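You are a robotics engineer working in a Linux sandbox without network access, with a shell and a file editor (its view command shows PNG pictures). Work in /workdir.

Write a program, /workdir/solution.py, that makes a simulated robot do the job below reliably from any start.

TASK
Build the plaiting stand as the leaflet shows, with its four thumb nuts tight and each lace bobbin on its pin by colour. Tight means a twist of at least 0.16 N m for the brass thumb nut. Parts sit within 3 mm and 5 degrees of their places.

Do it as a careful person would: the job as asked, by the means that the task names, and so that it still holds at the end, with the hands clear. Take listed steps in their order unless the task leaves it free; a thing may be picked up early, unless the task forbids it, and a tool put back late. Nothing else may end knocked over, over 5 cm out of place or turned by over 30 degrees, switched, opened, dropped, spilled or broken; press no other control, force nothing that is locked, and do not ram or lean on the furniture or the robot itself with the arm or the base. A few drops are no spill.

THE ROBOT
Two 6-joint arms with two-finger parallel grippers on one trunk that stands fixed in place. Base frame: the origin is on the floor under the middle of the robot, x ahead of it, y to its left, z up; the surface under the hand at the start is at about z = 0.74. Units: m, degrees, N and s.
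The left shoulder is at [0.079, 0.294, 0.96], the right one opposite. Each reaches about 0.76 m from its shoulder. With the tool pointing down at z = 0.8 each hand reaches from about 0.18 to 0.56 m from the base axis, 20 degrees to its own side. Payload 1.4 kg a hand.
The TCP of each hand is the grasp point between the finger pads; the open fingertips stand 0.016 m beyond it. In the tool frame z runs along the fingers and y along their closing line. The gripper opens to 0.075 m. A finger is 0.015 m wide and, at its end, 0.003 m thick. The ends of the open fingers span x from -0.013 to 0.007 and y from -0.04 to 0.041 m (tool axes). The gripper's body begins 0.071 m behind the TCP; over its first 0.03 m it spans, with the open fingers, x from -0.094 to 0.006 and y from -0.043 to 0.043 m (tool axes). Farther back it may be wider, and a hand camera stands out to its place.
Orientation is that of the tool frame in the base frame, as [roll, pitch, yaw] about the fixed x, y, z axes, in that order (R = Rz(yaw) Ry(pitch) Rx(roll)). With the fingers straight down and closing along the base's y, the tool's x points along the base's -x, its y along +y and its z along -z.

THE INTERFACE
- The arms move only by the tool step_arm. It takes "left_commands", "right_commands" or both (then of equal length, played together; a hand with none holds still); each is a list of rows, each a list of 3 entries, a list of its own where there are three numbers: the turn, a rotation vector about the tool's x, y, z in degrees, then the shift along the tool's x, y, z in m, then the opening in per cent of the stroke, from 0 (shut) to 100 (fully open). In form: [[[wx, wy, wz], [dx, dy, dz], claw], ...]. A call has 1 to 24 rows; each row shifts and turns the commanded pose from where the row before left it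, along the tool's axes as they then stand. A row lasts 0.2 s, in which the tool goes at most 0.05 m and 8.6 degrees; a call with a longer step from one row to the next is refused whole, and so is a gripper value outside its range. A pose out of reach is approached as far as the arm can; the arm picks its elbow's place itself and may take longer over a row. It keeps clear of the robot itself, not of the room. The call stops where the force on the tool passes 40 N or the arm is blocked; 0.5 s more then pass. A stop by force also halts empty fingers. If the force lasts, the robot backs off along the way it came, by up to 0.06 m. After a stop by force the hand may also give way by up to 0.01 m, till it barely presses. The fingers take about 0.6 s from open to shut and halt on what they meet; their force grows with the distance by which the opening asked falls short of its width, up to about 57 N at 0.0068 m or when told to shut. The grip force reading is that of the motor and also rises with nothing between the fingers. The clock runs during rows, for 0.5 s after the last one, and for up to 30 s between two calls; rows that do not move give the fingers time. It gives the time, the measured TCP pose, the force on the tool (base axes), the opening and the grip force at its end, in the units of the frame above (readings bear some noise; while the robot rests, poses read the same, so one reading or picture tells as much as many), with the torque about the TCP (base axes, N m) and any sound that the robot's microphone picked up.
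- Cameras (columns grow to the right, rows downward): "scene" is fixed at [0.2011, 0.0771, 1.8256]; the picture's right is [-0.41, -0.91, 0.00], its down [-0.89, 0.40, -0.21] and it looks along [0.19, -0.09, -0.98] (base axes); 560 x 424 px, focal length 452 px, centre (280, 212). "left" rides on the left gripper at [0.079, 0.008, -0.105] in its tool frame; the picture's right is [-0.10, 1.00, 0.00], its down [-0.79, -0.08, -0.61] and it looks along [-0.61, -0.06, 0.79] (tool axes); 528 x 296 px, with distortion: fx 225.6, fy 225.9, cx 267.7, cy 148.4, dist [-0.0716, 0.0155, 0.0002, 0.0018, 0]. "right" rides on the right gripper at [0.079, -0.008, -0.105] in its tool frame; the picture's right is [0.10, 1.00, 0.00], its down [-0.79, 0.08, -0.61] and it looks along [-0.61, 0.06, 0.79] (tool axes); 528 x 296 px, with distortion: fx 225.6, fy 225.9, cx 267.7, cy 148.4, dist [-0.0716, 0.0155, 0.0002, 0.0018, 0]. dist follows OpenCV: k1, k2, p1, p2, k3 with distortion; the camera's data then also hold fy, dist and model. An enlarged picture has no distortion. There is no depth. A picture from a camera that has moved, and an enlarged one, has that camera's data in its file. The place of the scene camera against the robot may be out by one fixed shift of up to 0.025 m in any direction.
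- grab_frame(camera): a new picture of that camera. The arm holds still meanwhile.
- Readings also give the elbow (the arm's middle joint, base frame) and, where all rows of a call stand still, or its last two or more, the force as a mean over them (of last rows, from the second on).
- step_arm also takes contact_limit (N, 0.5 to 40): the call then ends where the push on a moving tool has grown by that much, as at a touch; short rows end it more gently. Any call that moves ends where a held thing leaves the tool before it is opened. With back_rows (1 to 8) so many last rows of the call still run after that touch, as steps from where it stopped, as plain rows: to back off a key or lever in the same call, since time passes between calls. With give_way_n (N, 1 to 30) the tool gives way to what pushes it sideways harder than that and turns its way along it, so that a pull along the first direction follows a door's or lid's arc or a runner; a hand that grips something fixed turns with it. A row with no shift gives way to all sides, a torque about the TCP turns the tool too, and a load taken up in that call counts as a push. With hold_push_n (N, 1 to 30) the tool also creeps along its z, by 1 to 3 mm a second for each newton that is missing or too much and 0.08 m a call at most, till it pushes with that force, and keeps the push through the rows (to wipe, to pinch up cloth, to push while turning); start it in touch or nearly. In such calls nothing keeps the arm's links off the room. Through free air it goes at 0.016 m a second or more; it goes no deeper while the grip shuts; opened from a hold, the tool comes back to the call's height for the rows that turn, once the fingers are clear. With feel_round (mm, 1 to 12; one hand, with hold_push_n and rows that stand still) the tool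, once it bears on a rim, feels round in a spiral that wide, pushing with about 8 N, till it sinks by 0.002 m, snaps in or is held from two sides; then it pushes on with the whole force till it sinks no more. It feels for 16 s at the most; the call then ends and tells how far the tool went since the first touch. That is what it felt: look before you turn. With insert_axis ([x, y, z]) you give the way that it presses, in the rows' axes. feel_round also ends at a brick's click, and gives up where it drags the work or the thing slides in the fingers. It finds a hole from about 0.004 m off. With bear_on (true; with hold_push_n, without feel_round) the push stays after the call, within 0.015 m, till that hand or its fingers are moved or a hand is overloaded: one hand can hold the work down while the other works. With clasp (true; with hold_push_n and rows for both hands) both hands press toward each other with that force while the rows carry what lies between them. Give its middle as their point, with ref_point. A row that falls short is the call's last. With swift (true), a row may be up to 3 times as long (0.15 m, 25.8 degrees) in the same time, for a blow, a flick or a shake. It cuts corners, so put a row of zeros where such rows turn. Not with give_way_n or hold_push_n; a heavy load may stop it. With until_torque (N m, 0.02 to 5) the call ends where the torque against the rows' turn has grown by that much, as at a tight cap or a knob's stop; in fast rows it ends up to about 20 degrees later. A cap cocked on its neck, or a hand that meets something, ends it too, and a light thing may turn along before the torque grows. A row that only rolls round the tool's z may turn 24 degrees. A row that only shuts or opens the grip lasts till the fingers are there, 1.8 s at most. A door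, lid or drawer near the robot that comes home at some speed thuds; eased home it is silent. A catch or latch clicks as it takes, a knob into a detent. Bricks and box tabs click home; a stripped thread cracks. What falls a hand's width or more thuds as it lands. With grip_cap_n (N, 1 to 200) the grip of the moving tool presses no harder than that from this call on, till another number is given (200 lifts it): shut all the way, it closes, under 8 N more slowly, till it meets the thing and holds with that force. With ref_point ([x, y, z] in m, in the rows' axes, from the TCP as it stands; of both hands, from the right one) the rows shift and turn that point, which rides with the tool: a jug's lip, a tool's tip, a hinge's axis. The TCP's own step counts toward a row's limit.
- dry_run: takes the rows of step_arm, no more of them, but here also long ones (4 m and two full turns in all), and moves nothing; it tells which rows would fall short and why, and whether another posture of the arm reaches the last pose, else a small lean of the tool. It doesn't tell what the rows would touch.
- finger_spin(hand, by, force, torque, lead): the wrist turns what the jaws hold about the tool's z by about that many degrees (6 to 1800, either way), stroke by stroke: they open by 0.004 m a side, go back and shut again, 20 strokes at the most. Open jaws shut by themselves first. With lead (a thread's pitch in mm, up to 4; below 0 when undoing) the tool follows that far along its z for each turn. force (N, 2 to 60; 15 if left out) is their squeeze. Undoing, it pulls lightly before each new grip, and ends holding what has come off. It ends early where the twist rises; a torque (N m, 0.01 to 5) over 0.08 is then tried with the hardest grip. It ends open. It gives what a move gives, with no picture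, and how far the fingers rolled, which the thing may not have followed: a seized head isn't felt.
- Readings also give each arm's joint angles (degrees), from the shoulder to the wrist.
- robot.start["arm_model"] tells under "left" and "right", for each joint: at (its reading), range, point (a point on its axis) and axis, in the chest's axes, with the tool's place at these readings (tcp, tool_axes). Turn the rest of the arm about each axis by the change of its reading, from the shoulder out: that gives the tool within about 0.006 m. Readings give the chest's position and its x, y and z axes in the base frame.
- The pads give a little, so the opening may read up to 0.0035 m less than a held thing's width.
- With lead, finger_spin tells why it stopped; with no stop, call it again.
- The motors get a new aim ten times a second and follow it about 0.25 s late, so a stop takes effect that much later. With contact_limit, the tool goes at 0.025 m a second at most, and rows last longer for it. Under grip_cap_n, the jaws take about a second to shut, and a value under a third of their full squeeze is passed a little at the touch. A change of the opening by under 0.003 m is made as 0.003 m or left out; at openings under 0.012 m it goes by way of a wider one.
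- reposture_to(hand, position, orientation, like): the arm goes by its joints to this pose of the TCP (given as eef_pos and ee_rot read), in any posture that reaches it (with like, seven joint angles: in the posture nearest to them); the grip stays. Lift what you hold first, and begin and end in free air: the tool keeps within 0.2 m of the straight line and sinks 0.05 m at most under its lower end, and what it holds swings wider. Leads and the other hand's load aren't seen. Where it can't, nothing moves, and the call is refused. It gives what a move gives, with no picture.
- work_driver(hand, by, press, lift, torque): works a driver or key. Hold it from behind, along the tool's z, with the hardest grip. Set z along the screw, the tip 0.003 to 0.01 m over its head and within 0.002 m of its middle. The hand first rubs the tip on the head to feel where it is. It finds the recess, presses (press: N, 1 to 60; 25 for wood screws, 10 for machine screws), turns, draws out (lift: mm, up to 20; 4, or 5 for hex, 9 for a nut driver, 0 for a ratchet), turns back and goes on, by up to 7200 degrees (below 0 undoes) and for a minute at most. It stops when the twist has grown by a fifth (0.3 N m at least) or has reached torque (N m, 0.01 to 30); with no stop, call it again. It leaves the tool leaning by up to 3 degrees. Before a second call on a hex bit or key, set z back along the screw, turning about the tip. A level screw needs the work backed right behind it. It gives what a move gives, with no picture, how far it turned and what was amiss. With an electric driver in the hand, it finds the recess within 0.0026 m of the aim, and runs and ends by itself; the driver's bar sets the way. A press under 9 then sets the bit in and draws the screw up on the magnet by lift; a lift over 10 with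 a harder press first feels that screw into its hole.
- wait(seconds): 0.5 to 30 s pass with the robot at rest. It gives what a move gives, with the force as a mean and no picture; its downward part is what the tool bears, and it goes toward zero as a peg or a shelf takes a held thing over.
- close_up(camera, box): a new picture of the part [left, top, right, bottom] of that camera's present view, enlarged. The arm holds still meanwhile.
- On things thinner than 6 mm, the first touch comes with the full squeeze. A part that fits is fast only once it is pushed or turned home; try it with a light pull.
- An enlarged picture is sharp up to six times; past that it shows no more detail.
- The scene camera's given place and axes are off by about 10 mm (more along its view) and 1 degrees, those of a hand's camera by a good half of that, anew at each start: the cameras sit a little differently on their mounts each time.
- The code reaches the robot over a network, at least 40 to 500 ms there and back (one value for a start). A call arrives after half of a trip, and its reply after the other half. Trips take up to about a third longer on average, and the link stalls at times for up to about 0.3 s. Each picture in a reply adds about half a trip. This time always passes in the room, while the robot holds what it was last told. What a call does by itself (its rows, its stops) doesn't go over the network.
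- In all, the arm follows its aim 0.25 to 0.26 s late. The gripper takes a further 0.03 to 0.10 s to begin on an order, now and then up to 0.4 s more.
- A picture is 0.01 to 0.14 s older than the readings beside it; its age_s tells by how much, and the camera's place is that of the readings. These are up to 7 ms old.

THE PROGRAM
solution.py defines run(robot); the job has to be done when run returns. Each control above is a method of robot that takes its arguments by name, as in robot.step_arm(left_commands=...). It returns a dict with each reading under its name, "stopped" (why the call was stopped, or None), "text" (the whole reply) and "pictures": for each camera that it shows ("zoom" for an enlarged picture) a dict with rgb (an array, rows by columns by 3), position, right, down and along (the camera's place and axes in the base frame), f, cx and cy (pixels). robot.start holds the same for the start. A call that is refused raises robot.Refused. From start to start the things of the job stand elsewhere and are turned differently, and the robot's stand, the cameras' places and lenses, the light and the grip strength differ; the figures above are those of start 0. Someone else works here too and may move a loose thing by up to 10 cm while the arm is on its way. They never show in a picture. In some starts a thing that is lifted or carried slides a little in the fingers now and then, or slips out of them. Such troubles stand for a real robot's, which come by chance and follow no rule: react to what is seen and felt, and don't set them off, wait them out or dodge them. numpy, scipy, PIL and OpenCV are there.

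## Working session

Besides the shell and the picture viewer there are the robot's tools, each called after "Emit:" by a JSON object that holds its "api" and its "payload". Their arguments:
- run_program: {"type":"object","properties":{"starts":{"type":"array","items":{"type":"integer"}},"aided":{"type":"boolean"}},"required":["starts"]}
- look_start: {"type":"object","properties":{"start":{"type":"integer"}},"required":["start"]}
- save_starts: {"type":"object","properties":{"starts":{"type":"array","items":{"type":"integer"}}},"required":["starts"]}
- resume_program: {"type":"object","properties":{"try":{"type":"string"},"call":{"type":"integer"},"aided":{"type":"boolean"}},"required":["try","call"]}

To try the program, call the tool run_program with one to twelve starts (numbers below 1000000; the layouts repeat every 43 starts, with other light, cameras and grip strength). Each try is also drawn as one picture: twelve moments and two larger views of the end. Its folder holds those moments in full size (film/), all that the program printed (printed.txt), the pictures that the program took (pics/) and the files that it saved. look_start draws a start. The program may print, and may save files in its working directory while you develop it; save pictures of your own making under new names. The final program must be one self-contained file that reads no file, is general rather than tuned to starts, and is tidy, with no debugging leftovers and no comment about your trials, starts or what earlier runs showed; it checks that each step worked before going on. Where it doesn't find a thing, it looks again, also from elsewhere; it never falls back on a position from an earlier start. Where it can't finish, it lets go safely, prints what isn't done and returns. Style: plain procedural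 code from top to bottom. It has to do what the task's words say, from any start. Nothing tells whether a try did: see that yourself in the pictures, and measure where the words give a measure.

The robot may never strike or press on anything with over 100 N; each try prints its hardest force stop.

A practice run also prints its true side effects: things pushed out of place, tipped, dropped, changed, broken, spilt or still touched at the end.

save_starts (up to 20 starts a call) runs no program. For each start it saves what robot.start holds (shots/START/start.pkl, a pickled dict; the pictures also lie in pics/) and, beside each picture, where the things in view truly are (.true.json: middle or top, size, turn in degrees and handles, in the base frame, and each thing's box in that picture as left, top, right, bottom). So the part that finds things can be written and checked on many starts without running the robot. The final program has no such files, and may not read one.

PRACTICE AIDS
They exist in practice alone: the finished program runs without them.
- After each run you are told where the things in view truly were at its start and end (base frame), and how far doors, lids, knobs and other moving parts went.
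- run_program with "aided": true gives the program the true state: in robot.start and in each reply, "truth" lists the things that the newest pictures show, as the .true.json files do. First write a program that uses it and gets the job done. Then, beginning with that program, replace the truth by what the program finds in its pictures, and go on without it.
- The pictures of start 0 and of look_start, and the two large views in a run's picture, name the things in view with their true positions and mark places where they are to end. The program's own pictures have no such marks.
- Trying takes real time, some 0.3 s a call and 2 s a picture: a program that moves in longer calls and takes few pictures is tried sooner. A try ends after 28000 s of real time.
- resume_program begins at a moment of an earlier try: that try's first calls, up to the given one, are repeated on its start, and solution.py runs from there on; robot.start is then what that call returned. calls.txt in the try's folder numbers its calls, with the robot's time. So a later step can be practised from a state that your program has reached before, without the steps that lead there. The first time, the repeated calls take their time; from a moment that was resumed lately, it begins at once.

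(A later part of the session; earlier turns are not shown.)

```bash
cd /workdir/src; cat c_shapes.py d_world.py
```

```text
# ---------------------------------------------------------------- the gripper

TIP = np.array([7, 0, 16]) * MM    # midway between the fingertips' corners
FINGER = [(16, -6, 2.6), (-12, -32, 7.6), (-35, -60, 17.3), (-56, -94, 28), (-70, -94, 28)]   # z, far x, thickness


def gripper_blocks(opening):
    """Fingers and body, each as 2 x 2 x 2 corners in the tool frame, in mm."""
    blocks = [[[[(x, side * (opening / MM / 2 + y), z) for x in (7, far)] for y in (0, thick)]
               for z, far, thick in FINGER[i:i + 2]] for i in range(len(FINGER) - 1) for side in (1, -1)]
    return np.array(blocks + [[[[(x, y, z) for x in (7, -94)] for y in (-48, 48)] for z in (-66, -101)]])


@functools.lru_cache(None)
def gripper(opening):
    return sum((hull(block.reshape(8, 3)) for block in gripper_blocks(opening)), rod(32, -200, -101, -44))


@functools.lru_cache(None)
def gripper_balls(opening):
    """Balls (x, y, z, radius) that cover the hand and its camera."""
    balls = [(-44, 0, z, 34) for z in (-110, -135, -160, -185)] + [(x, 0, -118, 9) for x in (5, 20, 35, 50, 65)]
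    balls += [(86, y, -114, 19) for y in (-8, 8)]
    for block in gripper_blocks(opening):
        step = 4 if block[0, 0, 0, 2] > 0 else 10
        counts = [int(np.abs(np.diff(block, axis=k)).max() / step) + 2 for k in range(3)]
        a, b, c = (np.linspace([1, 0], [0, 1], n) for n in counts)
        lattice = np.einsum("ai,bj,ck,ijkd->abcd", a, b, c, block)
        skin = np.ones(counts, bool)
        skin[1:-1, 1:-1, 1:-1] = False
        balls += [(*p, 0) for p in lattice[skin]]
    return np.array(balls) * MM


def fingertips(opening):
    shape = []
    for side in (1, -1):
        corners = [(7, 12.0, -22), (7, 7.6, -11.6), (7, 2.6, 16), (7, 0.43, 16), (-6.2, 0.43, 16), (-20.1, 0.43, 0)]
        corners = [(x, side * (opening / MM / 2 + y), z) for x, y, z in corners]
        for a, b in zip(corners, corners[1:]):
            shape += edge(a, b, 1.0 if a[2] != b[2] else 4.0)
    return shape


# ---------------------------------------------------------------- the parts

TABLE_Z, BOARD_Z, FOOT_Z, TOP_Z = 0.740, 0.754, 0.7847, 0.8987
CORNERS = [(34, 34), (-34, 34), (-34, -34), (34, -34)]
PINS = [(72 * np.cos(a * DEG), 72 * np.sin(a * DEG)) for a in np.arange(22.5, 360, 45)]
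PIN_COLOURS = ["teal", "orange", "orange", "red", "red", "black", "black", "teal"]   # the label is at -x


def pin(r, tip, z0, z1, x=0, y=0, w=1.0):
    return rod(r, z0, z1 - 1.5, x, y, w=0.3 * w) + rod(tip, z0, z1, x, y, w=0) + ring(tip, z1, x, y, w=2 * w)


def leg(z=0.0, x=0, y=0):
    """A leg whose lower shoulder is at the height z."""
    shape = (box(9, 9, z, z + 100, x, y) + frame(8.9, 8.9, z + 100, x, y) + frame(9, 9, z, x, y)
             + pin(2.95, 2.05, z + 100, z + 124, x, y) + box(6, 6, z - 12.5, z, x, y))
    for a, b in itertools.product((8.9, -8.9), repeat=2):
        shape += edge((x + a, y + b, z), (x + a, y + b, z + 100), w=0.4)
    return shape


def tenon(z):
    return sum((edge((a, b, z), (a, b, z - 12.5)) for a, b in itertools.product((6, -6), repeat=2)), frame(6, 6, z - 12.5, w=0.5))


def bobbin():
    shape = rod(12.5, -14, 14, w=0.5) + rod(12.4, -17, 17, w=0)
    shape += ring(12.54, 17, w=0.4) + ring(13, 14.3) + ring(12.4, -14.2) + ring(13, -16.8, w=0.5)
    for end in (1, -1):
        shape += rod(12.8, *sorted((14.3 * end, 16.3 * end)), w=0)
        shape += ring(10.5, 17 * end) + ring(4.6, 17 * end) + ring(3.65, 17 * end, w=0.3)
    return shape


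def washer(r, bevel, hole, half):
    shape = rod(r, bevel - half, half - bevel, w=0.6) + rod(r - bevel, -half, half, w=0)
    for end in (1, -1):
        shape += ring(r, (half - bevel) * end, w=0.3) + ring(r - bevel, half * end) + ring(hole, half * end, w=1.5)
    return shape


BARE_FOOT = (frame(74.9, 74.9, 0, w=0.5) + box(75, 75, -30, 0) + pin(4, 2.84, 0, 30.2)
             + sum((frame(6.32, 6.32, 0, x, y) for x, y in CORNERS), []))
FOOT = BARE_FOOT + frame(8.1, 34.7, 0, -62.5)
LEGS = sum((leg(0, x, y) for x, y in CORNERS), [])
RACK_YS = (78, 26, -26, -78)
RACK = frame(16, 102.5, 14) + frame(16, 102.5, 0, w=0.4) + box(16, 102.5, 0, 14)
FULL_RACK = sum((leg(14, 0, y) for y in RACK_YS), RACK)
TABLE = box(900, 900, 0, TABLE_Z / MM)
BOARD = box(168, 363, -14, 0, -130, 226)
PEGS = sum((rod(5, 0, 4, -194, y, w=0) for y in (360, 413, 465, 517)), rod(6, 0, 4, -235, 107, w=0) + rod(6, 0, 4, -235, 184, w=0))
WALL = box(900, 50, 0, 900, 0, -490)
SLAB = box(125, 460, 845, 895, 42)    # the robot's own front
WEIGHT = washer(19, 0.55, 4.82, 6)
NUT = washer(10.5, 0.85, 3.9, 6)
BOBBIN = bobbin()
DISC = ring(83.1, 7, w=0.3) + ring(85.1, 5, w=0.3) + rod(85.1, -5, 5, w=0) + rod(83.1, -7, 7, w=0) + ring(26.15, 7)
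TOP = sum([ring(3.6, 7, x, y, w=2) for x, y in CORNERS] + [pin(3, 2, 7, 25, x, y) for x, y in PINS], DISC)
GUIDE = (ring(28, 10.5, w=0.4) + ring(29, 9.5, w=0.8) + ring(12, 10.2) + rod(29, 2.5, 9.5) + rod(28, 2.5, 10.5, w=0)
         + ring(29, 2.5, w=0.4) + rod(25.5, -8.5, 2.5, w=0.6) + ring(25.5, -8.5, w=0.3) + ring(12, -10.2)
         + rod(23.5, -10.5, 2.5, w=0))


def kind(name, count, shape, radius, half, width, grips, aside=0, square=False, flips=False):
    """Sizes in mm. width is what the jaws hold, grips are heights of the fingertips over the middle."""
    return Record(name=name, count=count, shape=shape, radius=radius * MM, half=half * MM, width=width * MM,
                  grips=np.array(grips) * MM, aside=aside * MM, square=square, flips=flips)


KINDS = {k.name: k for k in (
    kind("top", 1, TOP, 85, 7, 59.5, [-4], aside=54.8, square=True),
    kind("leg", 4, leg(-55), 9, 69, 18, [0, 14, 28], square=True),
    kind("guide", 1, GUIDE, 29, 10.5, 58, [3.3]),
    kind("weight", 2, WEIGHT, 19, 6, 38, [-4.3, -1], flips=True),
    kind("bobbin", 8, BOBBIN, 12.9, 17, 25.5, [-5, 3], flips=True),
    kind("nut", 4, NUT, 10.5, 6, 21, [-4.3, -1], flips=True))}


# ---------------------------------------------------------------- keeping clear of things

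def things(*without):
    """Shapes and poses of all that stands about, without the given parts and what the hands hold."""
    gone = without + tuple(arm.part for arm in ARM.values())
    fixed = [(SLAB, np.eye(4))] + [(FOOT, S.foot)] * (S.foot is not None) + [(RACK, S.rack)] * (S.rack is not None)
    return fixed + [(p.kind.shape, p.T) for p in S.parts if not any(p is g for g in gone)]


def solids(*without):
    """The things' rods and boxes as arrays: axes, middles, half sizes and the radii round them."""
    R, middle, half, radius = [], [], [], []
    for shape, T in things(*without) + S.keep_off + [(TABLE, np.eye(4))]:
        for form, _, *a in shape:
            if form in ("rod", "box"):
                R.append(T[:3, :3])
                middle.append(act(T, (a[0], a[1], (a[2] + a[3]) / 2)))
                half.append((a[4:] if form == "box" else [0, 0]) + [(a[3] - a[2]) / 2])
                radius.append(a[4] if form == "rod" else 0)
    return [np.array(v, np.float32) for v in (R, middle, half, radius)]


def distances(world, P):
    R, middle, half, radius = world
    q = np.abs((P.astype(np.float32) - middle[:, None]) @ R) - half[:, None]
    side = np.hypot(np.maximum(q[..., 0], 0), np.maximum(q[..., 1], 0)) + np.minimum(q[..., :2].max(2), 0) - radius[:, None]
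    return np.hypot(np.maximum(side, 0), np.maximum(q[..., 2], 0)) + np.minimum(np.maximum(side, q[..., 2]), 0)


def clearance(world, balls):
    """The least room between the balls and the solids, as far as it is under 3 cm."""
    middle = balls[:, :3].mean(0)
    size = (np.linalg.norm(balls[:, :3] - middle, axis=1) + balls[:, 3]).max()
    near = distances(world, middle[None])[:, 0] < size + 0.03
    if not near.any():
        return 0.03
    return min(0.03, float((distances([v[near] for v in world], balls[:, :3]) - balls[:, 3]).min()))


def part_balls(k, T):
    rim = np.array([(np.cos(a), np.sin(a), 0) for a in np.arange(0, 360, 360 / (12 + k.radius // 0.004)) * DEG])
    P = [rim * k.radius * r + [0, 0, z] for r in (1, 0.6) for z in np.linspace(-k.half, k.half, int(k.half / 0.008) + 2)]
    return np.pad(act(T, np.vstack(P)), ((0, 0), (0, 1)))


def room_around(hand, T, world, opening, load=np.zeros((0, 4))):
    """The clearance of the hand at the pose T, of the balls it carries, and of its forearm."""
    balls = np.vstack([gripper_balls(round(opening, 3)), load])
    balls[:, :3] = act(T, balls[:, :3])
    elbow, wrist, _ = chain(hand, joints(hand, T))
    forearm = np.pad(np.linspace(wrist, elbow, 6), ((0, 0), (0, 1)), constant_values=0.045)
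    return min(clearance(world, balls), clearance(world, forearm))


def within_reach(hand, T):
    """T, drawn toward the shoulder as far as the arm needs."""
    inward = -rz(bearing(hand, T[:3, 3]))[:, 0]
    drawn = (shift(*inward * d) @ T for d in np.arange(0, 0.3, 0.005))
    return next((X for X in drawn if room(hand, X) > 2), None)


def route(hand, start, goal, opening):
    """The lowest way up, across and down that stays clear of all things, as its three stretches."""
    arm, world = ARM[hand], solids()
    load = part_balls(arm.part.kind, arm.hold) if arm.part else np.zeros((0, 4))
    free = lambda T: room_around(hand, T, world, opening, load)
    ends = [min(free(T), 0.016) - 1.5 * MM for T in (start, goal)]
    best = -0.008, None
    for z in np.arange(min(start[2, 3], goal[2, 3]), max(start[2, 3], goal[2, 3], 0.95) + 0.15, 0.015):
        A, B = (T if z <= T[2, 3] else within_reach(hand, shift(z=z - T[2, 3]) @ T) for T in (start, goal))
        if A is None or B is None:
            break
        spare = np.inf
        for path, need in ((swing(hand, A, B, 0.015), 0.016), (line(start, A, 0.01), ends[0]), (line(B, goal, 0.01), ends[1])):
            for T in path:
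                if spare > best[0]:
                    spare = min(spare, free(T) - need)
        if spare > best[0]:
            best = spare, (A, B)
        if spare >= 0:
            break
    return best[1]


def travel(hand, goal, opening=None):
    """Takes the hand to the pose goal on a clear way."""
    arm, start = ARM[hand], tool(hand)
    opening = arm.opening if opening is None or arm.part else opening
    via = route(hand, start, goal, arm.gap if arm.part else max(opening, arm.gap))
    if via is None:
        raise Trouble(f"no clear way for the {hand} hand")
    A, B = via
    step = 0.025 if arm.part else 0.04
    ways = [[start] + line(start, A, 0.01), [A] + swing(hand, A, B, 0.01), [B] + line(B, goal, 0.01)]
    up, across, down = (eased(hand, way, step) if length(gap(way[0], way[-1])) > 1e-6 else [] for way in ways)
    if up and opening > arm.opening:
        stopped = drive(hand, up) or drive(hand, across + down + [goal], opening)
    else:
        stopped = drive(hand, up + across + down + [goal], opening)
    if stopped or length(gap(tool(hand), goal)[:3]) > 0.015:
        raise Trouble(f"the {hand} hand did not get through")


def take_turn(hand):
    """Parks the other hand, so that this one has the table to itself."""
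    other = OTHER[hand]
    rest = tool_pose([0.24, 0.385 * SIDE[other], 1.0], 0, 5)
    if length(gap(tool(other), rest)[:3]) > 0.02:
        travel(other, rest, STROKE)


# ---------------------------------------------------------------- looking at a place

def view_pose(hand, target, yaw, tilt, distance, rise=16.0):
    """A tool pose whose camera sees target from distance, rise degrees clear of the fingertips."""
    T = tool_pose(np.zeros(3), yaw, tilt)
    eye = T @ ARM[hand].mount
    ray = eye[:3, :3] @ [0, -np.sin(rise * DEG), np.cos(rise * DEG)]
    return shift(*(target - distance * ray - eye[:3, 3])) @ T


def go_and_see(target, distance, hands=tuple(SIDE), aside=0, slant=0, without=()):
    """Brings a camera to see target, as nearly as can be from the side and at the slant asked for."""
    world, cover, options = solids(), things(*without), []
    for hand, turned, tilt, farther in itertools.product(hands, range(-90, 91, 15), range(-10, 51, 10), (0, 0.03, 0.06, 0.1)):
        T = view_pose(hand, target, bearing(hand, target) + turned, tilt, distance + farther)
        if room(hand, T) > 4:
            cost = abs(turned - aside) / 4 + abs(tilt - slant) + 300 * farther + 50 * length(target - ARM[hand].base)
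            options.append((cost, hand, T))
    for _, hand, T in sorted(options, key=lambda o: o[0]):
        eye = Record(eye=T @ ARM[hand].mount)
        if unhidden(eye, target + grid(0.01, 0.01) + 3 * MM * UP, cover).mean() > 0.7:
            if room_around(hand, T, world, STROKE) > 0.02:
                take_turn(hand)
                travel(hand, T, STROKE)
                return hand
    raise Trouble("a place cannot be seen")
```

```bash
cd /workdir/src; cat e_calib.py f_find.py
```

```text
# ---------------------------------------------------------------- calibrating the arms on the foot

def begin(robot):
    S.robot, S.parts, S.foot, S.rack, S.dropped, S.failed = robot, [], None, None, None, []
    side = min(-555, robot.start["right_eef_pos"][1] / MM - 125)
    S.keep_off = [(box(600, 900, 0, 895, 700) + box(900, 50, 0, 1600, 0, side), np.eye(4))]
    for hand in SIDE:
        base = np.array(robot.start["arm_model"][hand]["point"][0]) * [1, 1, 0] + robot.start["chest position"]
        ARM[hand] = Record(base=base, offset=np.zeros(6), opening=STROKE, part=None, views=[], tips=[])
    note(robot.start)
    for hand, arm in ARM.items():
        arm.lens = robot.start["pictures"][hand]
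        arm.mount = arm.given_mount = inv(tool(hand)) @ stated_pose(arm.lens)
        arm.aim = arm.read.copy()


def adjust():
    """Joint offsets, camera mounts and the foot's place that best explain all views of foot and fingers."""
    spread = np.r_[np.tile([1, 1.5, 2.5, 2.5, 2, 3, 4 * MM, 4 * MM, 4 * MM, 0.5 * DEG, 0.5 * DEG, 0.5 * DEG], 2),
                   0.1, 0.1, 1.0]

    def unpack(x):
        x = x * spread
        for hand, own in zip(SIDE, (x[:12], x[12:24])):
            ARM[hand].offset = own[:6]
            ARM[hand].mount = ARM[hand].given_mount @ nudge(np.eye(4), own[6:])
        return nudge(S.foot, np.r_[x[24:26], 0, 0, 0, x[26]])

    def misses(x):
        foot = unpack(x)
        seen = [gap(forward(hand, read + arm.offset) @ arm.mount @ X, foot) / np.repeat([MM, 0.2 * DEG], 3)
                for hand, arm in ARM.items() for read, X, _ in arm.views]
        seen += [(act(arm.mount, tip) - TIP) / (0.5 * MM) for arm in ARM.values() for tip in arm.tips]
        return np.concatenate([x] + [m / np.sqrt(np.sqrt(1 + m @ m / 12)) for m in seen])

    S.foot = unpack(least_squares(misses, np.zeros(27), max_nfev=15).x)


def view_fingers(hand):
    """Finds the fingertips in their camera's picture, for the calibration."""
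    arm, T = ARM[hand], tool(hand)
    pic = snap(hand, T[:3, 3], 0.13)
    pic.img, pic.hands = 255 * (pic.img / 255) ** 0.6, []
    far = T[:3, 3] - pic.eye[:3, 3]
    seen, share = max((locate(fingertips(arm.gap), shift(*far * k) @ T, [pic], [6, 6, 6, 0.4, 0.4, 0.4], 0.015)
                       for k in (-0.06, -0.03, 0, 0.03, 0.06)), key=lambda g: g[1])
    log("fingers", hand, round(share, 2), np.round(act(inv(T) @ seen, TIP) / MM - TIP / MM, 1))  #DBG
    show("fingers", [pic], [(fingertips(arm.gap), seen)])  #DBG
    if share > 0.7:
        arm.tips.append(act(inv(pic.eye) @ seen, TIP))


def search_foot(pic):
    """The foot's pose in a wide picture, if it is there."""
    found = []
    centre = pic.eye[:3, 3] + pic.eye[:3, :3] @ [0, -0.2, 1] * 0.3
    for x, y, yaw, z in itertools.product((-0.07, 0.07), (-0.14, 0, 0.14), range(0, 90, 6), (-0.015, 0.015)):
        T, shifts = pose(rz(yaw), (centre[0] + x, centre[1] + y, FOOT_Z + z)), grid(0.07, 0.005)
        scores = scan(BARE_FOOT, T, pic, shifts, 3.0, spacing=7)
        found.append((scores.max(), shift(*shifts[scores.argmax()]) @ T))
    best = None, 0.0
    for _, T in sorted(found, key=lambda f: -f[0])[:8]:
        best = max(best, fit(BARE_FOOT, T, [pic], [20, 20, 20, 4, 4, 6], (10, 8, 6, 4, 3, 3, 2)), key=lambda g: g[1])
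    log("search_foot", best[1])  #DBG
    return best[0] if best[1] > 0.7 else None


def add_view(hand, pic, seen):
    ARM[hand].views.append((pic.read, inv(pic.eye) @ seen, pic))
    adjust()


def find_foot():
    for x, y in ((0.47, 0.07), (0.42, 0.15), (0.45, -0.05), (0.55, 0.1), (0.35, 0.05), (0.5, 0.25), (0.45, -0.2)):
        target = np.array([x, y, FOOT_Z])
        hand = go_and_see(target, 0.32, slant=10)
        pic = snap(hand, target, 0.5)
        seen = search_foot(pic)
        if seen is not None:
            S.foot = pose(rz(heading(seen[:3, 0])), [*seen[:2, 3], FOOT_Z])
            return add_view(hand, pic, seen)
    raise Trouble("the stand's foot is not to be found")


def view_foot(hand):
    """Fits the foot in a new picture and, if it is clear, adds that view to the calibration."""
    reach = 0.02 if ARM[hand].views else 0.05
    pic = snap(hand, S.foot[:3, 3], 0.26 + 2 * reach)
    best = S.foot, 0.0
    for yaw, far in itertools.product((0, -5, 5), (0, -0.05, 0.05)):
        start = nudge(S.foot, np.r_[(S.foot[:3, 3] - pic.eye[:3, 3]) * far, 0, 0, yaw * DEG])
        best = max(best, locate(BARE_FOOT, start, [pic], [20, 20, 20, 5, 5, 5], reach), key=lambda g: g[1])
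        if best[1] > 0.85:
            break
    log("view_foot", hand, round(best[1], 2), np.round(gap(best[0], S.foot) / np.repeat([MM, DEG], 3), 1))  #DBG
    show("foot", [pic], [(BARE_FOOT, best[0])])  #DBG
    if best[1] > 0.72:
        add_view(hand, pic, best[0])


def label_side():
    """By how much the foot's frame has to be turned for the white label to lie toward -x."""
    patch = np.array([(-62.5 + x, y, 0) for x in (-6, 6) for y in range(-32, 33, 4)]) * MM
    brightness = []
    for quarter in range(4):
        seen = [colour(pic, act(pic.eye @ X @ pose(rz(90 * quarter)), patch)) for arm in ARM.values() for _, X, pic in arm.views]
        brightness.append(np.median([c.min() for c in seen if c is not None] or [0]))
    log("label", brightness)  #DBG
    if max(brightness) < 1.5 * sorted(brightness)[-2]:
        raise Trouble("the foot's label is not to be seen")
    return pose(rz(90 * np.argmax(brightness)))


def calibrate():
    find_foot()
    for hand in SIDE:
        for aside, slant, distance in ((0, 15, 0.3), (50, 5, 0.25), (45, 35, 0.32), (0, 35, 0.26), (-45, 35, 0.32),
                                       (-50, 5, 0.25), (0, 0, 0.22)):
            go_and_see(S.foot[:3, 3], distance, [hand], aside, slant)
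            view_foot(hand)
            if len(ARM[hand].tips) < 3:
                view_fingers(hand)
        if len(ARM[hand].views) < 3:
            raise Trouble(f"the {hand} camera does not see the foot well")
    adjust()
    for hand, arm in ARM.items(): log(hand, "rms", np.sqrt(np.mean([(gap(forward(hand, r + arm.offset) @ arm.mount @ X, S.foot) / np.repeat([MM, DEG], 3)) ** 2 for r, X, _ in arm.views], 0)).round(2))  #DBG
    S.foot = S.foot @ label_side()
    for arm in ARM.values(): arm.views = []  #DBG
    log("foot", S.foot[:3, 3], heading(S.foot[:3, 0]))  #DBG
    for hand in SIDE: log(hand, ARM[hand].offset.round(2), (gap(ARM[hand].mount, ARM[hand].given_mount) / np.repeat([MM, DEG], 3)).round(2), [((act(ARM[hand].mount, t) - TIP) / MM).round(1) for t in ARM[hand].tips])  #DBG


# ---------------------------------------------------------------- finding the parts

TINTS = {"black": (55, 53, 54), "teal": (50, 130, 140), "red": (135, 53, 51), "orange": (200, 116, 66)}
OVERVIEW = [(-60, -150), (-230, -150), (-230, 40), (-70, 40), (-230, 230), (-230, 420), (-60, 420), (-60, 590), (-230, 590)]


def of_kind(name):
    return [p for p in S.parts if p.kind.name == name]


def loose(name):
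    return [p for p in of_kind(name) if p.seat is None]


def missing(k):
    return k.count - len(of_kind(k.name))


def forget(part):
    S.parts = [p for p in S.parts if p is not part]


def floor_under(p):
    """The height of the table, the board, the foot or the seated top, whichever bears a thing at p."""
    x, y, _ = act(inv(S.rack), p) / MM
    u, v, w = act(inv(S.foot), p) / MM
    if np.hypot(u, v) < 85 and w > 100 and any(top.seat for top in of_kind("top")):
        return TOP_Z
    if max(abs(u), abs(v)) < 75:
        return FOOT_Z
    return BOARD_Z if abs(x + 130) < 174 and abs(y - 226) < 369 else TABLE_Z


def rest_height(k, R):
    return k.half * abs(R[2, 2]) + k.radius * np.hypot(R[0, 2], R[1, 2])


def attitudes(k, upset):
    """The ways in which a part may lie: upright, or else every other way."""
    if k.name == "leg":
        return [rz(yaw) @ ry(90) for yaw in range(0, 360, 8)] * upset
    if not upset:
        return [np.eye(3)]
    if k.name == "top":
        return [rz(yaw) @ ry(12) for yaw in range(0, 360, 90)]
    tilted = [rz(yaw) @ ry(slope) for yaw in range(0, 360, 45) for slope in (22, 45)]
    lying = [rz(yaw) @ ry(90) for yaw in range(0, 180 if k.flips else 360, 15)]
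    return tilted + lying + [ry(180)] * (not k.flips)


def on_ray(pic, p, z):
    eye = pic.eye[:3, 3]
    return eye + (p - eye) * (z - eye[2]) / (p[2] - eye[2])


def candidates(shape, pic, poses, reach):
    """Scores and places for a shape in the picture, within reach of each of the poses; the best come first."""
    found = []
    for T in poses:
        cells = grid(reach + 0.035, 0.07) + T[:3, 3]
        for cell in cells[inside(pic, pixels(pic, cells), -40)]:
            shifts = grid(0.036, 1.5 * length(cell - pic.eye[:3, 3]) / pic.f + 0.5 * MM)
            scores = scan(shape, pose(T[:3, :3], cell), pic, shifts, 1.6, (), 5)
            found += [(score, pose(T[:3, :3], cell + d)) for score, d in peaks(scores, shifts, 3, 0.015) if score > 0.25]
    return sorted(found, key=lambda f: -f[0])


def stands_out(k, T, pic):
    """The share of a part's image that has a colour unlike all that lies round it."""
    uv = pixels(pic, part_balls(k, T)[:, :3])
    middle, rim = uv.mean(0), uv[ConvexHull(uv, qhull_options="QJ").vertices]
    d = np.log(sample(pic.img, middle + 0.7 * (uv[::3] - middle)) + 8)[:, None] - np.log(sample(pic.img, middle + 1.3 * (rim - middle)) + 8)
    unlike = np.linalg.norm(d - 0.65 * d.mean(2, keepdims=True), axis=2) > 0.2
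    return float(np.mean(unlike.mean(1) ** 4))


def is_new(k, T, pic, cover):
    """Whether a part may lie at T, in plain view and clear of what is known."""
    p, core = T[:3, 3], lambda other: min(other.radius, other.half)
    return (inside(pic, pixels(pic, p), 10) and act(inv(S.rack), p)[0] < 0.09
            and all(length(p - q.T[:3, 3]) > core(k) + core(q.kind) - 2 * MM for q in S.parts)
            and abs(p[2] - rest_height(k, T) - floor_under(p)) < 0.025 and unhidden(pic, p[None] + 2 * MM * UP, cover)[0])


def tint_of(k, T, pic, others):
    """The colour of a part's upper face, or of its side where it lies."""
    a = np.arange(0, 360, 15) * DEG
    face = np.column_stack([0.6 * k.radius * np.cos(a), 0.6 * k.radius * np.sin(a), k.half * np.sign(T[2, 2]) + 0 * a])
    side = np.outer(np.cos(a), 0.6 * k.half * UP)
    return colour(pic, act(T, face if abs(T[2, 2]) > 0.6 else side), others)


def hue_gap(tint, name):
    return length(np.diff(np.log(tint / TINTS[name])))


def colour_fits(k, tint):
    if tint is None:
        return False
    if k.name == "guide":
        return tint.min() > 120 and tint.max() < 1.4 * tint.min()
    if k.name == "bobbin":
        return hue_gap(tint, "black") > 0.4 or tint.max() < 100
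    return tint[0] > 1.2 * tint[2] or tint.min() > 200


def measure(k, T, pic, others, reach=0.0):
    """Fits a loose part near the pose T; where that agrees with the picture, its height is taken from what bears it."""
    doubt = [12, 12, 4, 1.5, 1.5, 10] if reach and lean(T) < 3 else [12, 12, 12, 10, 10, 10]
    if reach:
        T, share = locate(k.shape, T, [pic], doubt, reach, others)
    else:
        T, share = fit(k.shape, T, [pic], doubt, (10, 7, 5, 3, 2, 2), others)
    if k.flips and T[2, 2] < 0:
        T = T @ pose(ry(180))
    for R, slope in [(rz(heading(T[:3, 0])), 0.3)] * bool(lean(T) < 20) + [(T[:3, :3], 3)]:
        levels = [floor_under(T[:3, 3] + d) + rest_height(k, R) for d in grid(0.016, 0.016)]
        level = min(levels, key=lambda z: abs(z - T[2, 3]))
        if abs(level - T[2, 3]) < 0.04 * length(T[:3, 3] - pic.eye[:3, 3]):
            rested = pose(R, on_ray(pic, T[:3, 3], level))
            rested, rested_share = fit(k.shape, rested, [pic], [10, 10, 0.5, slope, slope, 5], (5, 3, 2, 2), others)
            if rested_share > share - 0.16 or rested[:3, 2] @ T[:3, 2] > np.cos(6 * DEG):
                return rested, max(share, rested_share)
    return T, share


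def likely_places(k, pic, upset):
    """The few places in a wide picture that look most like a part of the kind."""
    below = on_ray(pic, act(pic.eye, [*(np.array(pic.img.shape[1::-1]) / 2 - pic.c) / pic.f, 1]), BOARD_Z - 4 * MM)
    areas = [(below + 0.018 * UP * (k.name == "top"), 0.25)]
    areas += [(np.r_[S.foot[:2, 3], z], 0.07) for z in (FOOT_Z, TOP_Z) if S.dropped is not None and k.name != "top"]
    cover, rated, kept = things() + pic.hands, [], []
    for centre, reach in areas:
        poses = [pose(R, centre + rest_height(k, R) * UP) for R in attitudes(k, upset)]
        for score, T in candidates(DISC if k.name == "top" else k.shape, pic, poses, reach)[:600]:
            rated.append((score * (0.2 + stands_out(k, T, pic)), T))
    for rating, T in sorted(rated, key=lambda r: -r[0])[:100]:
        if len(kept) < missing(k) + 1 and rating > 0.25 and all(length(T[:3, 3] - p) > 0.015 for p in kept):
            if is_new(k, T, pic, cover) and colour_fits(k, tint_of(k, T, pic, cover)):
                log("   likely", k.name, round(rating, 2), (T[:3, 3] / MM).round(), round(lean(T)))  #DBG
                kept.append(T[:3, 3])
    return kept


def close_width(k):
    return 0.07 + max(2.2 * k.radius, 3.4 * k.half)


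def examine(k, p, pic, cover):
    """The pose in which a part near the point p fits an enlarged picture best, and how well."""
    spins = [rz(a) for a in range(0, 90, 3)] if k.name == "top" else [np.eye(3)]
    shifts, tried = grid(0.008 + 0.1 * k.radius, 3 * length(p - pic.eye[:3, 3]) / pic.f), []
    for R, spin in itertools.product(attitudes(k, False) + attitudes(k, True), spins):
        T = pose(R @ spin, on_ray(pic, p, floor_under(p) + rest_height(k, R) + 0.014 * (k.name == "top")))
        scores = scan(k.shape, T, pic, shifts, 3.5, cover + pic.hands, 10)
        tried.append((scores.max() + 0.1 * (lean(T) < 1), shift(*shifts[scores.argmax()]) @ T))
    fits = [measure(k, T, pic, cover) for _, T in sorted(tried, key=lambda t: -t[0])[:6]]
    ray = (p - pic.eye[:3, 3]) / length(p - pic.eye[:3, 3])
    fits = [(T, share * (k.half > k.radius or abs(T[:3, 2] @ ray) > 0.25)) for T, share in fits]    # seen on edge, a disc is like any edge
    T, share = max(fits, key=lambda f: f[1] + 0.08 * (lean(f[0]) < 3))
    return T, share - 0.4 * max(0, 0.85 - share_shown(k.shape, T, pic, cover)) - max(0, 0.4 - stands_out(k, T, pic))


def discover(k, hand, wide, upset, least):
    """Takes note of the parts of a kind that the hand's camera sees and that are not known yet."""
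    for p in likely_places(k, wide, upset):
        if missing(k):
            pic, cover = snap(hand, p, close_width(k)), things()
            T, share = examine(k, p, pic, cover)
            tint = tint_of(k, T, pic, cover)
            log("   seen", k.name, round(share, 2), round(share_shown(k.shape, T, pic, cover), 2), round(stands_out(k, T, pic), 2), (T[:3, 3] / MM).round(), round(lean(T)), None if tint is None else tint.round(), missing(k), is_new(k, T, pic, cover), colour_fits(k, tint))  #DBG
            show("seen_" + k.name, [pic], [(k.shape, T)], cover)  #DBG
            if share > least and is_new(k, T, pic, cover) and colour_fits(k, tint):
                S.parts.append(Record(kind=k, T=T, tint=tint, seat=None, tight=False))


def find_rack():
    guess = np.r_[S.foot[:2, 3] + [0.085, -0.23], BOARD_Z]
    for aside, slant in ((0, 15), (30, 25), (-30, 25), (0, 35)):
        pic = snap(go_and_see(guess + 0.04 * UP, 0.3, aside=aside, slant=slant), guess + 0.05 * UP, 0.45)
        places = candidates(FULL_RACK, pic, [pose(rz(yaw), guess) for yaw in range(-6, 7, 3)], 0.07)[:8]
        fits = [fit(FULL_RACK, T, [pic], [10, 10, 3, 0.4, 0.4, 3]) for _, T in places]
        T, share = max(fits + [(None, 0)], key=lambda f: f[1])
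        log("rack", share)  #DBG
        if share > 0.6:
            show("rack", [pic], [(FULL_RACK, T)])  #DBG
            S.rack = pose(rz(heading(T[:3, 0])), [*T[:2, 3], BOARD_Z])
            S.parts += [Record(kind=KINDS["leg"], T=S.rack @ shift(0, y * MM, 0.069), tint=None, seat=None) for y in RACK_YS]
            return
    raise Trouble("the rack with the legs is not to be found")


def search(kinds, near=None, rounds=3):
    """Looks for the missing parts of the kinds: round the point near, then all over the board."""
    board = [act(S.rack, np.array([x, y, 0]) * MM) for x, y in OVERVIEW]
    tours = [([near], 0, 0, 0.66), ([near], 50, 20, 0.62), ([near], -50, 20, 0.58)] * (near is not None)
    tours += [(board, 0, 0, 0.66), (board[::-1], 40, 15, 0.62), (board, -40, 15, 0.55)][:rounds]
    for (places, aside, slant, least), upset in itertools.product(tours, (False, True)):
        for p in places:
            if not any(missing(k) for k in kinds):
                return
            try:
                hand = go_and_see(p, 0.3, aside=aside, slant=slant)
            except Trouble:
                continue
            wide = snap(hand, p, 0.42)
            for k in filter(missing, kinds):
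                discover(k, hand, wide, upset, least)
            show("search", [wide], [(p.kind.shape, p.T) for p in S.parts])  #DBG


def survey():
    find_rack()
    S.keep_off = [(WALL + box(400, 600, 0, 50, -100, 226), S.rack)]
    search(list(KINDS.values()), rounds=2)
    S.keep_off = [(WALL + BOARD + PEGS, S.rack)]
```

```bash
cd /workdir/src; cat g_grip.py h_place.py
```

```text
# ---------------------------------------------------------------- planning a grip

MARGIN = 5 * MM    # between an open finger and the part


def grip_pose(k, tilt, height, side=1):
    """The tool's pose in the frame of a part that it holds with the fingers tilted."""
    R = tool_pose(np.zeros(3), 0, tilt)[:3, :3]
    corner, other_corner = R @ TIP, R @ (TIP - [13 * MM, 0, 0])
    behind = np.interp(tilt, [-30, 0, 90], [6, 7.5, -7.5]) * MM
    return pose(R, [-behind - corner[0], side * k.aside, height - min(corner[2], other_corner[2])])


def turns(k, T):
    """The poses in which a part looks the same as at T."""
    return [T @ pose(rz(a)) for a in range(0, 360, 90 if k.square else 15)]


def strain(hand, T, rise):
    """How awkward the tool pose T and the rise above it are for the arm; poses that have failed count as awkward."""
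    low, high = (joints(hand, X) - ARM[hand].offset for X in (T, shift(z=rise) @ T))
    slack = np.min([low - LIMITS[:, 0], LIMITS[:, 1] - low, high - LIMITS[:, 0], LIMITS[:, 1] - high], 0)
    if slack.min() < 4:
        return np.inf
    misses = [gap(T, X) for X in S.failed if length(T[:3, 3] - X[:3, 3]) < 0.03]
    return (max(0, 14 - slack.min()) + max(0, 30 - slack[2]) / 3 + abs(low[4] - 90) / 6 + abs(low[5]) / 20
            + 20 * max(0, T[2, 2] + 0.6) + 12 * sum(length(d[3:]) < 22 * DEG for d in misses))


def easiest(hand, part, poses, grip, world, opening, rise):
    """Of the poses of a part, the one at which the hand can best hold and see it, and its cost."""
    best = np.inf, None
    for cost, P in sorted(((strain(hand, P @ grip, rise), P) for P in poses), key=lambda o: o[0]):
        if cost < best[0] and room_around(hand, P @ grip, world, opening) > 0.4 * MM:
            free = min(room_around(hand, shift(z=z) @ P @ grip, world, opening) for z in (5 * MM, 0.02))
            if free > 2.5 * MM:
                lifted = shift(z=0.012) @ P
                seen = unhidden(Record(eye=lifted @ grip @ ARM[hand].mount), part_balls(part.kind, lifted)[::5, :3], things(part))
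                best = min(best, (cost + 5 * max(0, 6.5 - free / MM) + 20 * (1 - seen.mean()), P), key=lambda b: b[0])
    return best


def plan_move(part, start, goals, rise):
    """The best hand and grip to take a part from the pose start to one of the poses goals, or None."""
    k, world, best = part.kind, solids(part), None
    opening = min(k.width + 2 * MARGIN, STROKE)
    starts = turns(k, start) + turns(k, start @ pose(ry(180))) * (k.flips and is_lying(start))
    slope = 5 * round(lean(start) / 5)
    tilts = range(30, 136, 5) if is_lying(start) else range(-50 - slope, 81 + slope, 5)
    options = itertools.product(tilts, enumerate(k.grips), (1, -1) if k.aside else (1,), SIDE)
    for cost, tilt, height, side, hand in sorted((abs(t - 10) / 3 + 4 * i, t, h, s, hand) for t, (i, h), s, hand in options):
        if best and cost >= best.cost:
            break
        grip = grip_pose(k, tilt, height, side)
        there, Q = easiest(hand, part, goals, grip, world, opening, rise)
        if Q is not None and not (best and cost + there >= best.cost):
            here, P = easiest(hand, part, starts, grip, world, opening, 0.045)
            if P is not None and not (best and cost + there + here >= best.cost):
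                best = Record(cost=cost + there + here, part=part, hand=hand, grip=grip, start=P, goal=Q, opening=opening)
                best.tilt = tilt  #DBG
    if best: log("plan", k.name, best.hand, "tilt", best.tilt, "cost", round(best.cost, 1), "yaws", round(heading(best.start[:3, 0])), round(heading(best.goal[:3, 0])))  #DBG
    return best


# ---------------------------------------------------------------- picking up

def check_neighbours(part, pic):
    """Follows the loose parts that the picture should show, and forgets those that are gone."""
    for other in [p for p in S.parts if p.seat is None and p is not part and p.kind.radius < 0.05 and not p.kind.square]:
        cover, rim = things(other), part_balls(other.kind, other.T)[:, :3]
        if inside(pic, pixels(pic, rim), 8).all() and unhidden(pic, rim + 2 * MM * UP, cover + pic.hands).mean() > 0.9:
            T, share = measure(other.kind, other.T, pic, cover, 0.008)
            if share < 0.4:
                log("   gone:", other.kind.name, other.T[:3, 3], share)  #DBG
                forget(other)
            elif share > 0.6 and length(T[:3, 3] - other.T[:3, 3]) > 3 * MM:
                other.T = T


def inspect(plan):
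    """Measures the part from just above its grip. Returns whether the plan still holds."""
    part, k, hand = plan.part, plan.part.kind, plan.hand
    take_turn(hand)
    travel(hand, shift(z=0.04) @ plan.start @ plan.grip, plan.opening)
    count, wide = len(S.parts), snap(hand, plan.start[:3, 3], 0.3)
    close = snap(hand, plan.start[:3, 3], close_width(k))
    T, share = measure(k, plan.start, close, things(part), 0.012)
    log("inspect", k.name, round(share, 2), (gap(T, plan.start) / np.repeat([MM, DEG], 3)).round(1))  #DBG
    show("inspect_" + k.name, [wide, close], [(k.shape, T)], things(part))  #DBG
    if share < 0.45:
        S.failed.append(plan.start @ plan.grip)
        forget(part)
    else:
        tint = tint_of(k, T, close, things(part))
        part.T, part.tint = T, part.tint if tint is None else tint
    check_neighbours(part, wide)
    moved = gap(T, plan.start)
    plan.start = T
    if len(S.parts) < count:
        search([k for k in KINDS.values() if missing(k)], part.T[:3, 3], rounds=0)
        return False
    return length(moved[:3]) < 6 * MM and length(moved[3:]) < 6 * DEG


def squared(k, hold, grip):
    """The part's pose in the tool as the closed jaws centre and align it."""
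    planned = inv(grip)
    d = gap(hold, planned)
    return nudge(planned, d * [1, 0, 1, 0, 1, 0])


def take(plan):
    """Grips the part and lifts it clear."""
    k, hand, arm = plan.part.kind, plan.hand, ARM[plan.hand]
    goal = plan.start @ plan.grip
    S.failed.append(goal)
    if glide(hand, shift(z=0.012) @ goal, 0.012) or settle(hand, shift(z=0.012) @ goal, 2 * MM, 3 * MM) > 4 * MM or glide(hand, goal, 0.004):
        raise Trouble(f"the way to the {k.name} is blocked")
    settle(hand, goal, 1.2 * MM, 1.0 * MM, 3)
    before = tool(hand)
    log("   at grip", (gap(before, goal) / np.repeat([MM, DEG], 3)).round(1))  #DBG
    if before[2, 3] - goal[2, 3] > 3 * MM:
        raise Trouble(f"the fingers do not get round the {k.name}")
    stand_still(hand, 1, 0.0)
    log("   closed", arm.gap, S.reply[hand + "_grip_force"], (gap(tool(hand), before) / np.repeat([MM, DEG], 3)).round(1))  #DBG
    if abs(arm.gap + 1.5 * MM - k.width) > 3.5 * MM:
        stand_still(hand, 1, plan.opening)
        raise Trouble(f"the {k.name} is not between the fingers")
    S.failed.pop()
    arm.part, arm.plan, arm.held = plan.part, plan, arm.gap
    arm.hold = squared(k, inv(tool(hand)) @ plan.start, plan.grip)
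    glide(hand, shift(z=0.03) @ tool(hand), 0.006)


# ---------------------------------------------------------------- measuring the stand and the held part

def seat_for(name, x, y, z, lead, rest=0, colour=None):
    """A part's place in the foot's frame. Over that place it engages at the height lead and slides down to rest."""
    return Record(kind=KINDS[name], p=np.array([x, y, z]) * MM, lead=lead * MM, rest=rest * MM, colour=colour)


STUDS = sum((pin(2.95, 2.05, 114, 124, x, y) for x, y in CORNERS), [])
SEATS = ([seat_for("weight", 0, 0, z + 6, 30.2 - z) for z in (0, 12)]
         + [seat_for("leg", x, y, 55, 14) for x, y in CORNERS]
         + [seat_for("top", 0, 0, 107, 24)]
         + [seat_for("nut", x, y, 120, 10, rest=6) for x, y in CORNERS]
         + [seat_for("guide", 0, 0, 111.5, 13)]
         + [seat_for("bobbin", x, y, 131, 18, colour=c) for (x, y), c in zip(PINS, PIN_COLOURS)])


def seated():
    return [p for p in S.parts if p.seat]


def place_of(seat):
    return S.foot @ shift(*seat.p)


def in_hand(hand):
    return tool(hand) @ ARM[hand].hold


def stand_shape():
    """The storey of the stand that is being built, in the foot's frame."""
    upper = [p for p in seated() if p.seat.p[2] > 0.1]
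    return sum((shifted(p.kind.shape, p.seat.p) for p in upper or seated()), STUDS if upper else FOOT)


def loose_things():
    held = [(arm.part.kind.shape, in_hand(hand)) for hand, arm in ARM.items() if arm.part]
    return held + [(p.kind.shape, p.T) for p in S.parts if not p.seat and all(p is not arm.part for arm in ARM.values())]


def move_stand(T):
    S.foot = T
    for p in seated():
        p.T = place_of(p.seat)


def fit_stand(pic, doubt):
    """Measures anew where the stand is; doubt is how far it may be off, in mm. Returns whether it was seen."""
    shape, cover = stand_shape(), loose_things()
    known = S.foot if doubt < 2 else pose(rz(heading(S.foot[:3, 0])), [*S.foot[:2, 3], FOOT_Z])
    T, share = locate(shape, known, [pic], doubt * np.array([1, 1, 0.5, 0.1, 0.1, 0.4]), 3 * doubt * MM, cover)
    log("   stand", doubt, round(share, 2), round(share_shown(shape, T, pic, cover), 2), (gap(T, S.foot) / np.repeat([MM, DEG], 3)).round(2))  #DBG
    show("stand", [pic], [(shape, T)], cover)  #DBG
    if share > 0.48:
        move_stand(T)
    return share > 0.48


def seek_stand(pic):
    """Looks for the stand in a wide picture, as far round as it may have been moved."""
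    shape, cover, shifts, found = stand_shape(), loose_things(), grid(0.125, 0.005), []
    for yaw in range(-44, 45, 4):
        T = pose(rz(heading(S.foot[:3, 0]) + yaw), [*S.foot[:2, 3], FOOT_Z])
        scores = scan(shape, T, pic, shifts, 3.0, spacing=9)
        found.append((scores.max(), shift(*shifts[scores.argmax()]) @ T))
    fits = [fit(shape, T, [pic], [10, 10, 2, 0.4, 0.4, 4], (10, 7, 5, 3, 2, 2), cover) for _, T in sorted(found, key=lambda f: -f[0])[:6]]
    T, share = max(fits, key=lambda f: f[1])
    log("   seek stand", round(share, 2), (gap(T, S.foot) / np.repeat([MM, DEG], 3)).round(1))  #DBG
    show("seek", [pic], [(shape, T)], cover)  #DBG
    seen = share > 0.55 and share_shown(shape, T, pic, cover) > 0.3
    if seen:
        move_stand(T)
    return seen


def view_stand(hand, at, doubt):
    """Measures the stand in a picture round the point at, and returns that picture."""
    pic = snap(hand, at, 0.27)
    if fit_stand(pic, doubt) or fit_stand(pic, 4.0):
        return pic
    seek_stand(snap(hand, at, 0.6))
    raise Trouble("the stand is not where it was")


def view_hold(hand):
    """Measures anew how the part sits between the fingers."""
    arm, T = ARM[hand], tool(hand)
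    k, held = arm.part.kind, in_hand(hand)
    shape, focus = (k.shape + tenon(-55), act(held, -0.045 * UP)) if k.name == "leg" else (k.shape, held[:3, 3])
    pic = snap(hand, focus, 0.085 + 2.2 * k.radius)
    seen, share = locate(shape, held, [pic], [1.2, 0.5, 1.2, 0.5, 0.8, 0.5], 0.007, things(), T[:3, :3])
    log("   hold", round(share, 2), round(share_shown(shape, seen, pic, things()), 2), (gap(inv(T) @ seen, arm.hold) / np.repeat([MM, DEG], 3)).round(2))  #DBG
    show("hold", [pic], [(shape, seen)], things())  #DBG
    if share > 0.5:
        arm.hold = inv(T) @ seen


def mouth_of(k, T):
    return act(T, -k.half * UP)


def miss_of(hand, seat):
    """From the seat to the held part, at the part's lower end."""
    return mouth_of(seat.kind, in_hand(hand)) - mouth_of(seat.kind, place_of(seat))


def is_in_place(part, pic, height=0.0):
    """Whether the picture shows the part on its seat, or that much above it."""
    k, T, cover = part.kind, shift(z=height) @ place_of(part.seat), things(part)
    seen, share = locate(k.shape, T, [pic], [0.7, 0.7, 3, 1, 1, 2], 3 * MM, cover)
    miss = gap(seen, T)
    log("   in place?", k.name, round(share, 2), round(share_shown(k.shape, T, pic, cover), 2), (miss / np.repeat([MM, DEG], 3)).round(1))  #DBG
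    show("placed", [pic], [(k.shape, seen)], cover)  #DBG
    return share > 0.5 and length(miss[:2]) < 2.5 * MM and abs(miss[2]) < 2.5 * MM


# ---------------------------------------------------------------- setting a part on the stand

RUN_UP = np.array([0.6, 1.0, 1.2, 1.2, 1.2, 1.0])   # degrees from which each joint comes in
OFFSETS = grid(6 * MM, 0.3 * MM)                    # where the seat may be, from where it is seen


def over(hand, seat, turned, d):
    """The tool pose that puts the held part at the offset d from its seat."""
    return shift(*d) @ place_of(seat) @ turned @ inv(ARM[hand].hold)


def land(hand, goal, beyond=()):
    """Comes down to the pose goal and beyond, each joint from its own side, so that friction acts alike every time."""
    way = np.where(joints(hand, goal) > joints(hand, shift(z=0.01) @ goal), 1, -1)
    way[[0, 4, 5]] = 1
    steps = [(13, 1), (13, 1), (10.5, 0.7), (8, 0.4), (6, 0.15), (4, 0), (2, 0), (0, 0)] + [(-z, 0) for z in beyond]
    path = [forward(hand, joints(hand, shift(z=z * MM) @ goal) - k * way * RUN_UP) for z, k in steps]
    if drive(hand, [shift(z=7 * MM) @ tool(hand)] + path, free=False):
        raise Trouble(f"the {hand} hand is blocked")


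def likely_offset(hand, seat, blocked):
    """Where the seat most likely is, given the misses at which the part came down on its rim.

    One camera tells least about the distance along its line of sight; the height of the rim tells more."""
    ray = mouth_of(seat.kind, in_hand(hand)) - camera(hand)[:3, 3]
    ahead = ray[:2] / length(ray[:2])
    along, across = OFFSETS[:, :2] @ ahead, OFFSETS[:, :2] @ [ahead[1], -ahead[0]]
    slope = length(ray[:2]) / max(-ray[2], 0.02)
    height = np.median([miss[2] for miss in blocked]) - seat.lead + 0.4 * MM
    chance = 1 / (1 + (along / (2.5 * MM)) ** 2 + (across / MM) ** 2) ** 2
    chance /= 1 + ((along + slope * height) / (slope * MM + 0.7 * MM)) ** 2
    for miss in blocked:
        chance *= 1 - 0.7 * np.exp(-(np.linalg.norm(OFFSETS - miss * [1, 1, 0], axis=1) / (1.1 * MM)) ** 4)
    side = int(len(OFFSETS) ** 0.5)
    return OFFSETS[cv2.GaussianBlur(chance.reshape(side, side), (0, 0), 2.5).argmax()]


def sink(hand, seat, drift):
    """Lowers the engaged part for as long as it follows. Returns whether it got to its seat."""
    while True:
        height = miss_of(hand, seat)[2]
        goal = nudge(shift(z=-min(height + 3 * MM, 0.011)) @ tool(hand), -drift)
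        drive(hand, line(tool(hand), goal, 0.003), free=False)
        left = miss_of(hand, seat)[2]
        log("   sink", (miss_of(hand, seat) / MM).round(1), S.reply[hand + "_force"])  #DBG
        if left < 1.5 * MM or left > height - 1.5 * MM:
            return left < 3.5 * MM


def on_thread(hand, seat):
    """Whether the held nut is seen where its stud's thread begins."""
    miss, ray = miss_of(hand, seat) - seat.rest * UP, in_hand(hand)[:3, 3] - camera(hand)[:3, 3]
    along = miss @ ray / length(ray)
    log("      thread", round(along / MM, 1), round(length(miss - along * ray / length(ray)) / MM, 1))  #DBG
    return abs(along) < 3.3 * MM and length(miss - along * ray / length(ray)) < 1.3 * MM


def look_past_top(hand, seat, turned):
    """The held top hides the stand, so the stand is measured with the arm swung aside."""
    goal = over(hand, seat, turned, (seat.lead + 0.02) * UP)
    q, centre = joints(hand, goal), place_of(seat)[:2, 3]
    q[0] += 0.09 / length(centre - ARM[hand].base[:2]) / DEG * SIDE[hand] * np.sign(bearing(hand, goal[:3, 3]) - bearing(hand, centre))
    travel(hand, shift(z=5 * MM) @ forward(hand, q))
    land(hand, forward(hand, q))
    view_stand(hand, place_of(seat)[:3, 3] - 0.02 * UP, 3.0)


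def engage(hand, seat, turned):
    """Brings the held part onto its pin or into its hole, going round again where it comes down beside it."""
    hides, mouth = seat.kind.name == "top", mouth_of(seat.kind, place_of(seat))
    if hides:
        look_past_top(hand, seat, turned)
    travel(hand, over(hand, seat, turned, (seat.lead + 0.02) * UP))
    goal = over(hand, seat, turned, (seat.lead + 0.01) * UP)
    land(hand, goal)
    drift, offset, blocked = gap(tool(hand), goal), np.zeros(3), []
    if not hides:
        view_stand(hand, mouth, 3.0)
    view_hold(hand)
    checkpoint("hover_" + seat.kind.name)  #DBG
    for attempt in range(12):
        goal = over(hand, seat, turned, seat.lead * UP + offset)
        land(hand, nudge(goal, -drift), (2, 4.5, 7, 9))
        log("   attempt", attempt, (miss_of(hand, seat) / MM - seat.lead / MM * UP).round(1), "offset", (offset / MM).round(1), "drift", (drift / np.repeat([MM, DEG], 3)).round(1), S.reply[hand + "_force"], S.reply["time_s"])  #DBG
        rim = max((miss[2] for miss in blocked), default=seat.lead)
        if not seat.rest and miss_of(hand, seat)[2] < rim - 0.8 * MM and sink(hand, seat, drift):
            return True
        drift[:2] += 0.4 * gap(tool(hand), goal)[:2]
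        if not hides:
            view_stand(hand, mouth, 1.0)
        view_hold(hand)
        log("      seen", (miss_of(hand, seat) / MM - seat.lead / MM * UP).round(1))  #DBG
        if seat.rest and on_thread(hand, seat):
            return True
        blocked.append(miss_of(hand, seat))
        offset = likely_offset(hand, seat, blocked)
    return False


def let_go(hand):
    """Takes the load off the arm, opens the fingers and lifts them."""
    arm = ARM[hand]
    drive(hand, [tool(hand)], free=False)
    stand_still(hand, 1, arm.plan.opening)
    arm.part = None
    glide(hand, shift(z=0.04) @ tool(hand), 0.008)


def lose(part, near):
    forget(part)
    S.dropped = np.array([*near[:2], BOARD_Z])


def confirm(part, hand=None, height=0.0):
    """Checks that the part is on its seat: from where the hand is, and if in doubt from elsewhere."""
    p = part.T[:3, 3]
    if hand and is_in_place(part, view_stand(hand, p, 2.0), height):
        return
    for aside in (0, 45, -45):
        hand = go_and_see(p + part.kind.half * UP, 0.17, aside=aside, slant=15, without=(part,))
        if is_in_place(part, view_stand(hand, p, 3.0), height):
            return
    lose(part, p)
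    raise Trouble(f"the {part.kind.name} is not on its seat")


def set_down(plan, seat):
    """Sets the held part on its seat, with another turn of the hand where it does not go in."""
    part, hand, arm = plan.part, plan.hand, ARM[plan.hand]
    for _ in range(3):
        goal = easiest(hand, part, turns(part.kind, place_of(seat)), plan.grip, solids(), plan.opening, seat.lead + 0.02)[1]
        if goal is None:
            break
        try:
            if engage(hand, seat, inv(place_of(seat)) @ goal):
                let_go(hand)
                part.seat, part.T = seat, place_of(seat)
                return confirm(part, hand, seat.rest)
            S.failed.append(goal @ plan.grip)
        except Trouble as trouble:
            if not (arm.part and holds(hand)):
                raise
            print("Trying again:", trouble)
        glide(hand, shift(z=0.02) @ tool(hand))
    raise Trouble(f"the {part.kind.name} does not go onto its seat")


# ---------------------------------------------------------------- putting a part down for a new grip

def put_down(hand, T):
    """Puts the held part down at the pose T, feeling round it where the part rests too high."""
    part, goal = ARM[hand].part, T @ inv(ARM[hand].hold)
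    travel(hand, shift(z=0.03) @ goal)
    for d in sorted(grid(4 * MM, 2 * MM), key=length):
        land(hand, shift(*d) @ shift(z=0.01) @ goal, (3, 6, 9, 11, 13))
        if tool(hand)[2, 3] < goal[2, 3] + 6 * MM:
            break
    part.T = in_hand(hand)
    if not is_lying(T):
        part.T = pose(rz(heading(T[:3, 0])), part.T[:3, 3] + (part.kind.half - rest_height(part.kind, T)) * UP)
    let_go(hand)


def free_spots(part):
    """Places on the board with room all round, the handiest first."""
    k, world, spots = part.kind, solids(part), []
    board = act(S.rack, grid(0.4, 0.02) + [-0.13, 0.226, 0])
    inner = np.abs(act(inv(S.rack), board) - [-0.13, 0.226, 0]) < [0.138, 0.333, 1]
    high = [v[world[1][:, 2] + world[2][:, 2] > BOARD_Z + MM] for v in world]
    for p in sorted(board[inner.all(1)], key=lambda p: length(p[:2] - [0.33, 0])):
        if p[0] > 0.25 and distances(high, p[None] + 2 * MM * UP).min() > max(k.radius, k.half) + 0.025:
            spots += [p] * all(length(p - q) > 0.05 for q in spots)
    return spots


def plan_relay(part, seat):
    """A move that leaves the part better placed for its seat: upright if that can be done, else lying as it does."""
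    k, spots = part.kind, free_spots(part)
    if k.radius > k.half / 2:
        goals = turns(k, place_of(seat))
        handy = (p for p in spots[:12] if plan_move(part, shift(*p + k.half * UP), goals, seat.lead + 0.02))
        handy = list(itertools.islice(handy, 4))
        slopes = np.array([0, 1, -1, 2, -2]) * 0.325 * heading([k.half, k.radius])
    else:
        handy, slopes = [], []
    for places, slope in [(handy, s) for s in slopes] + [(spots[:4], 90)] * is_lying(part.T):
        attitude = [rz(yaw) @ ry(slope) for yaw in range(0, 360, 15)]
        plan = plan_move(part, part.T, [pose(R, p + rest_height(k, R) * UP) for p in places for R in attitude], 0.04)
        if plan:
            return plan
    return None
```

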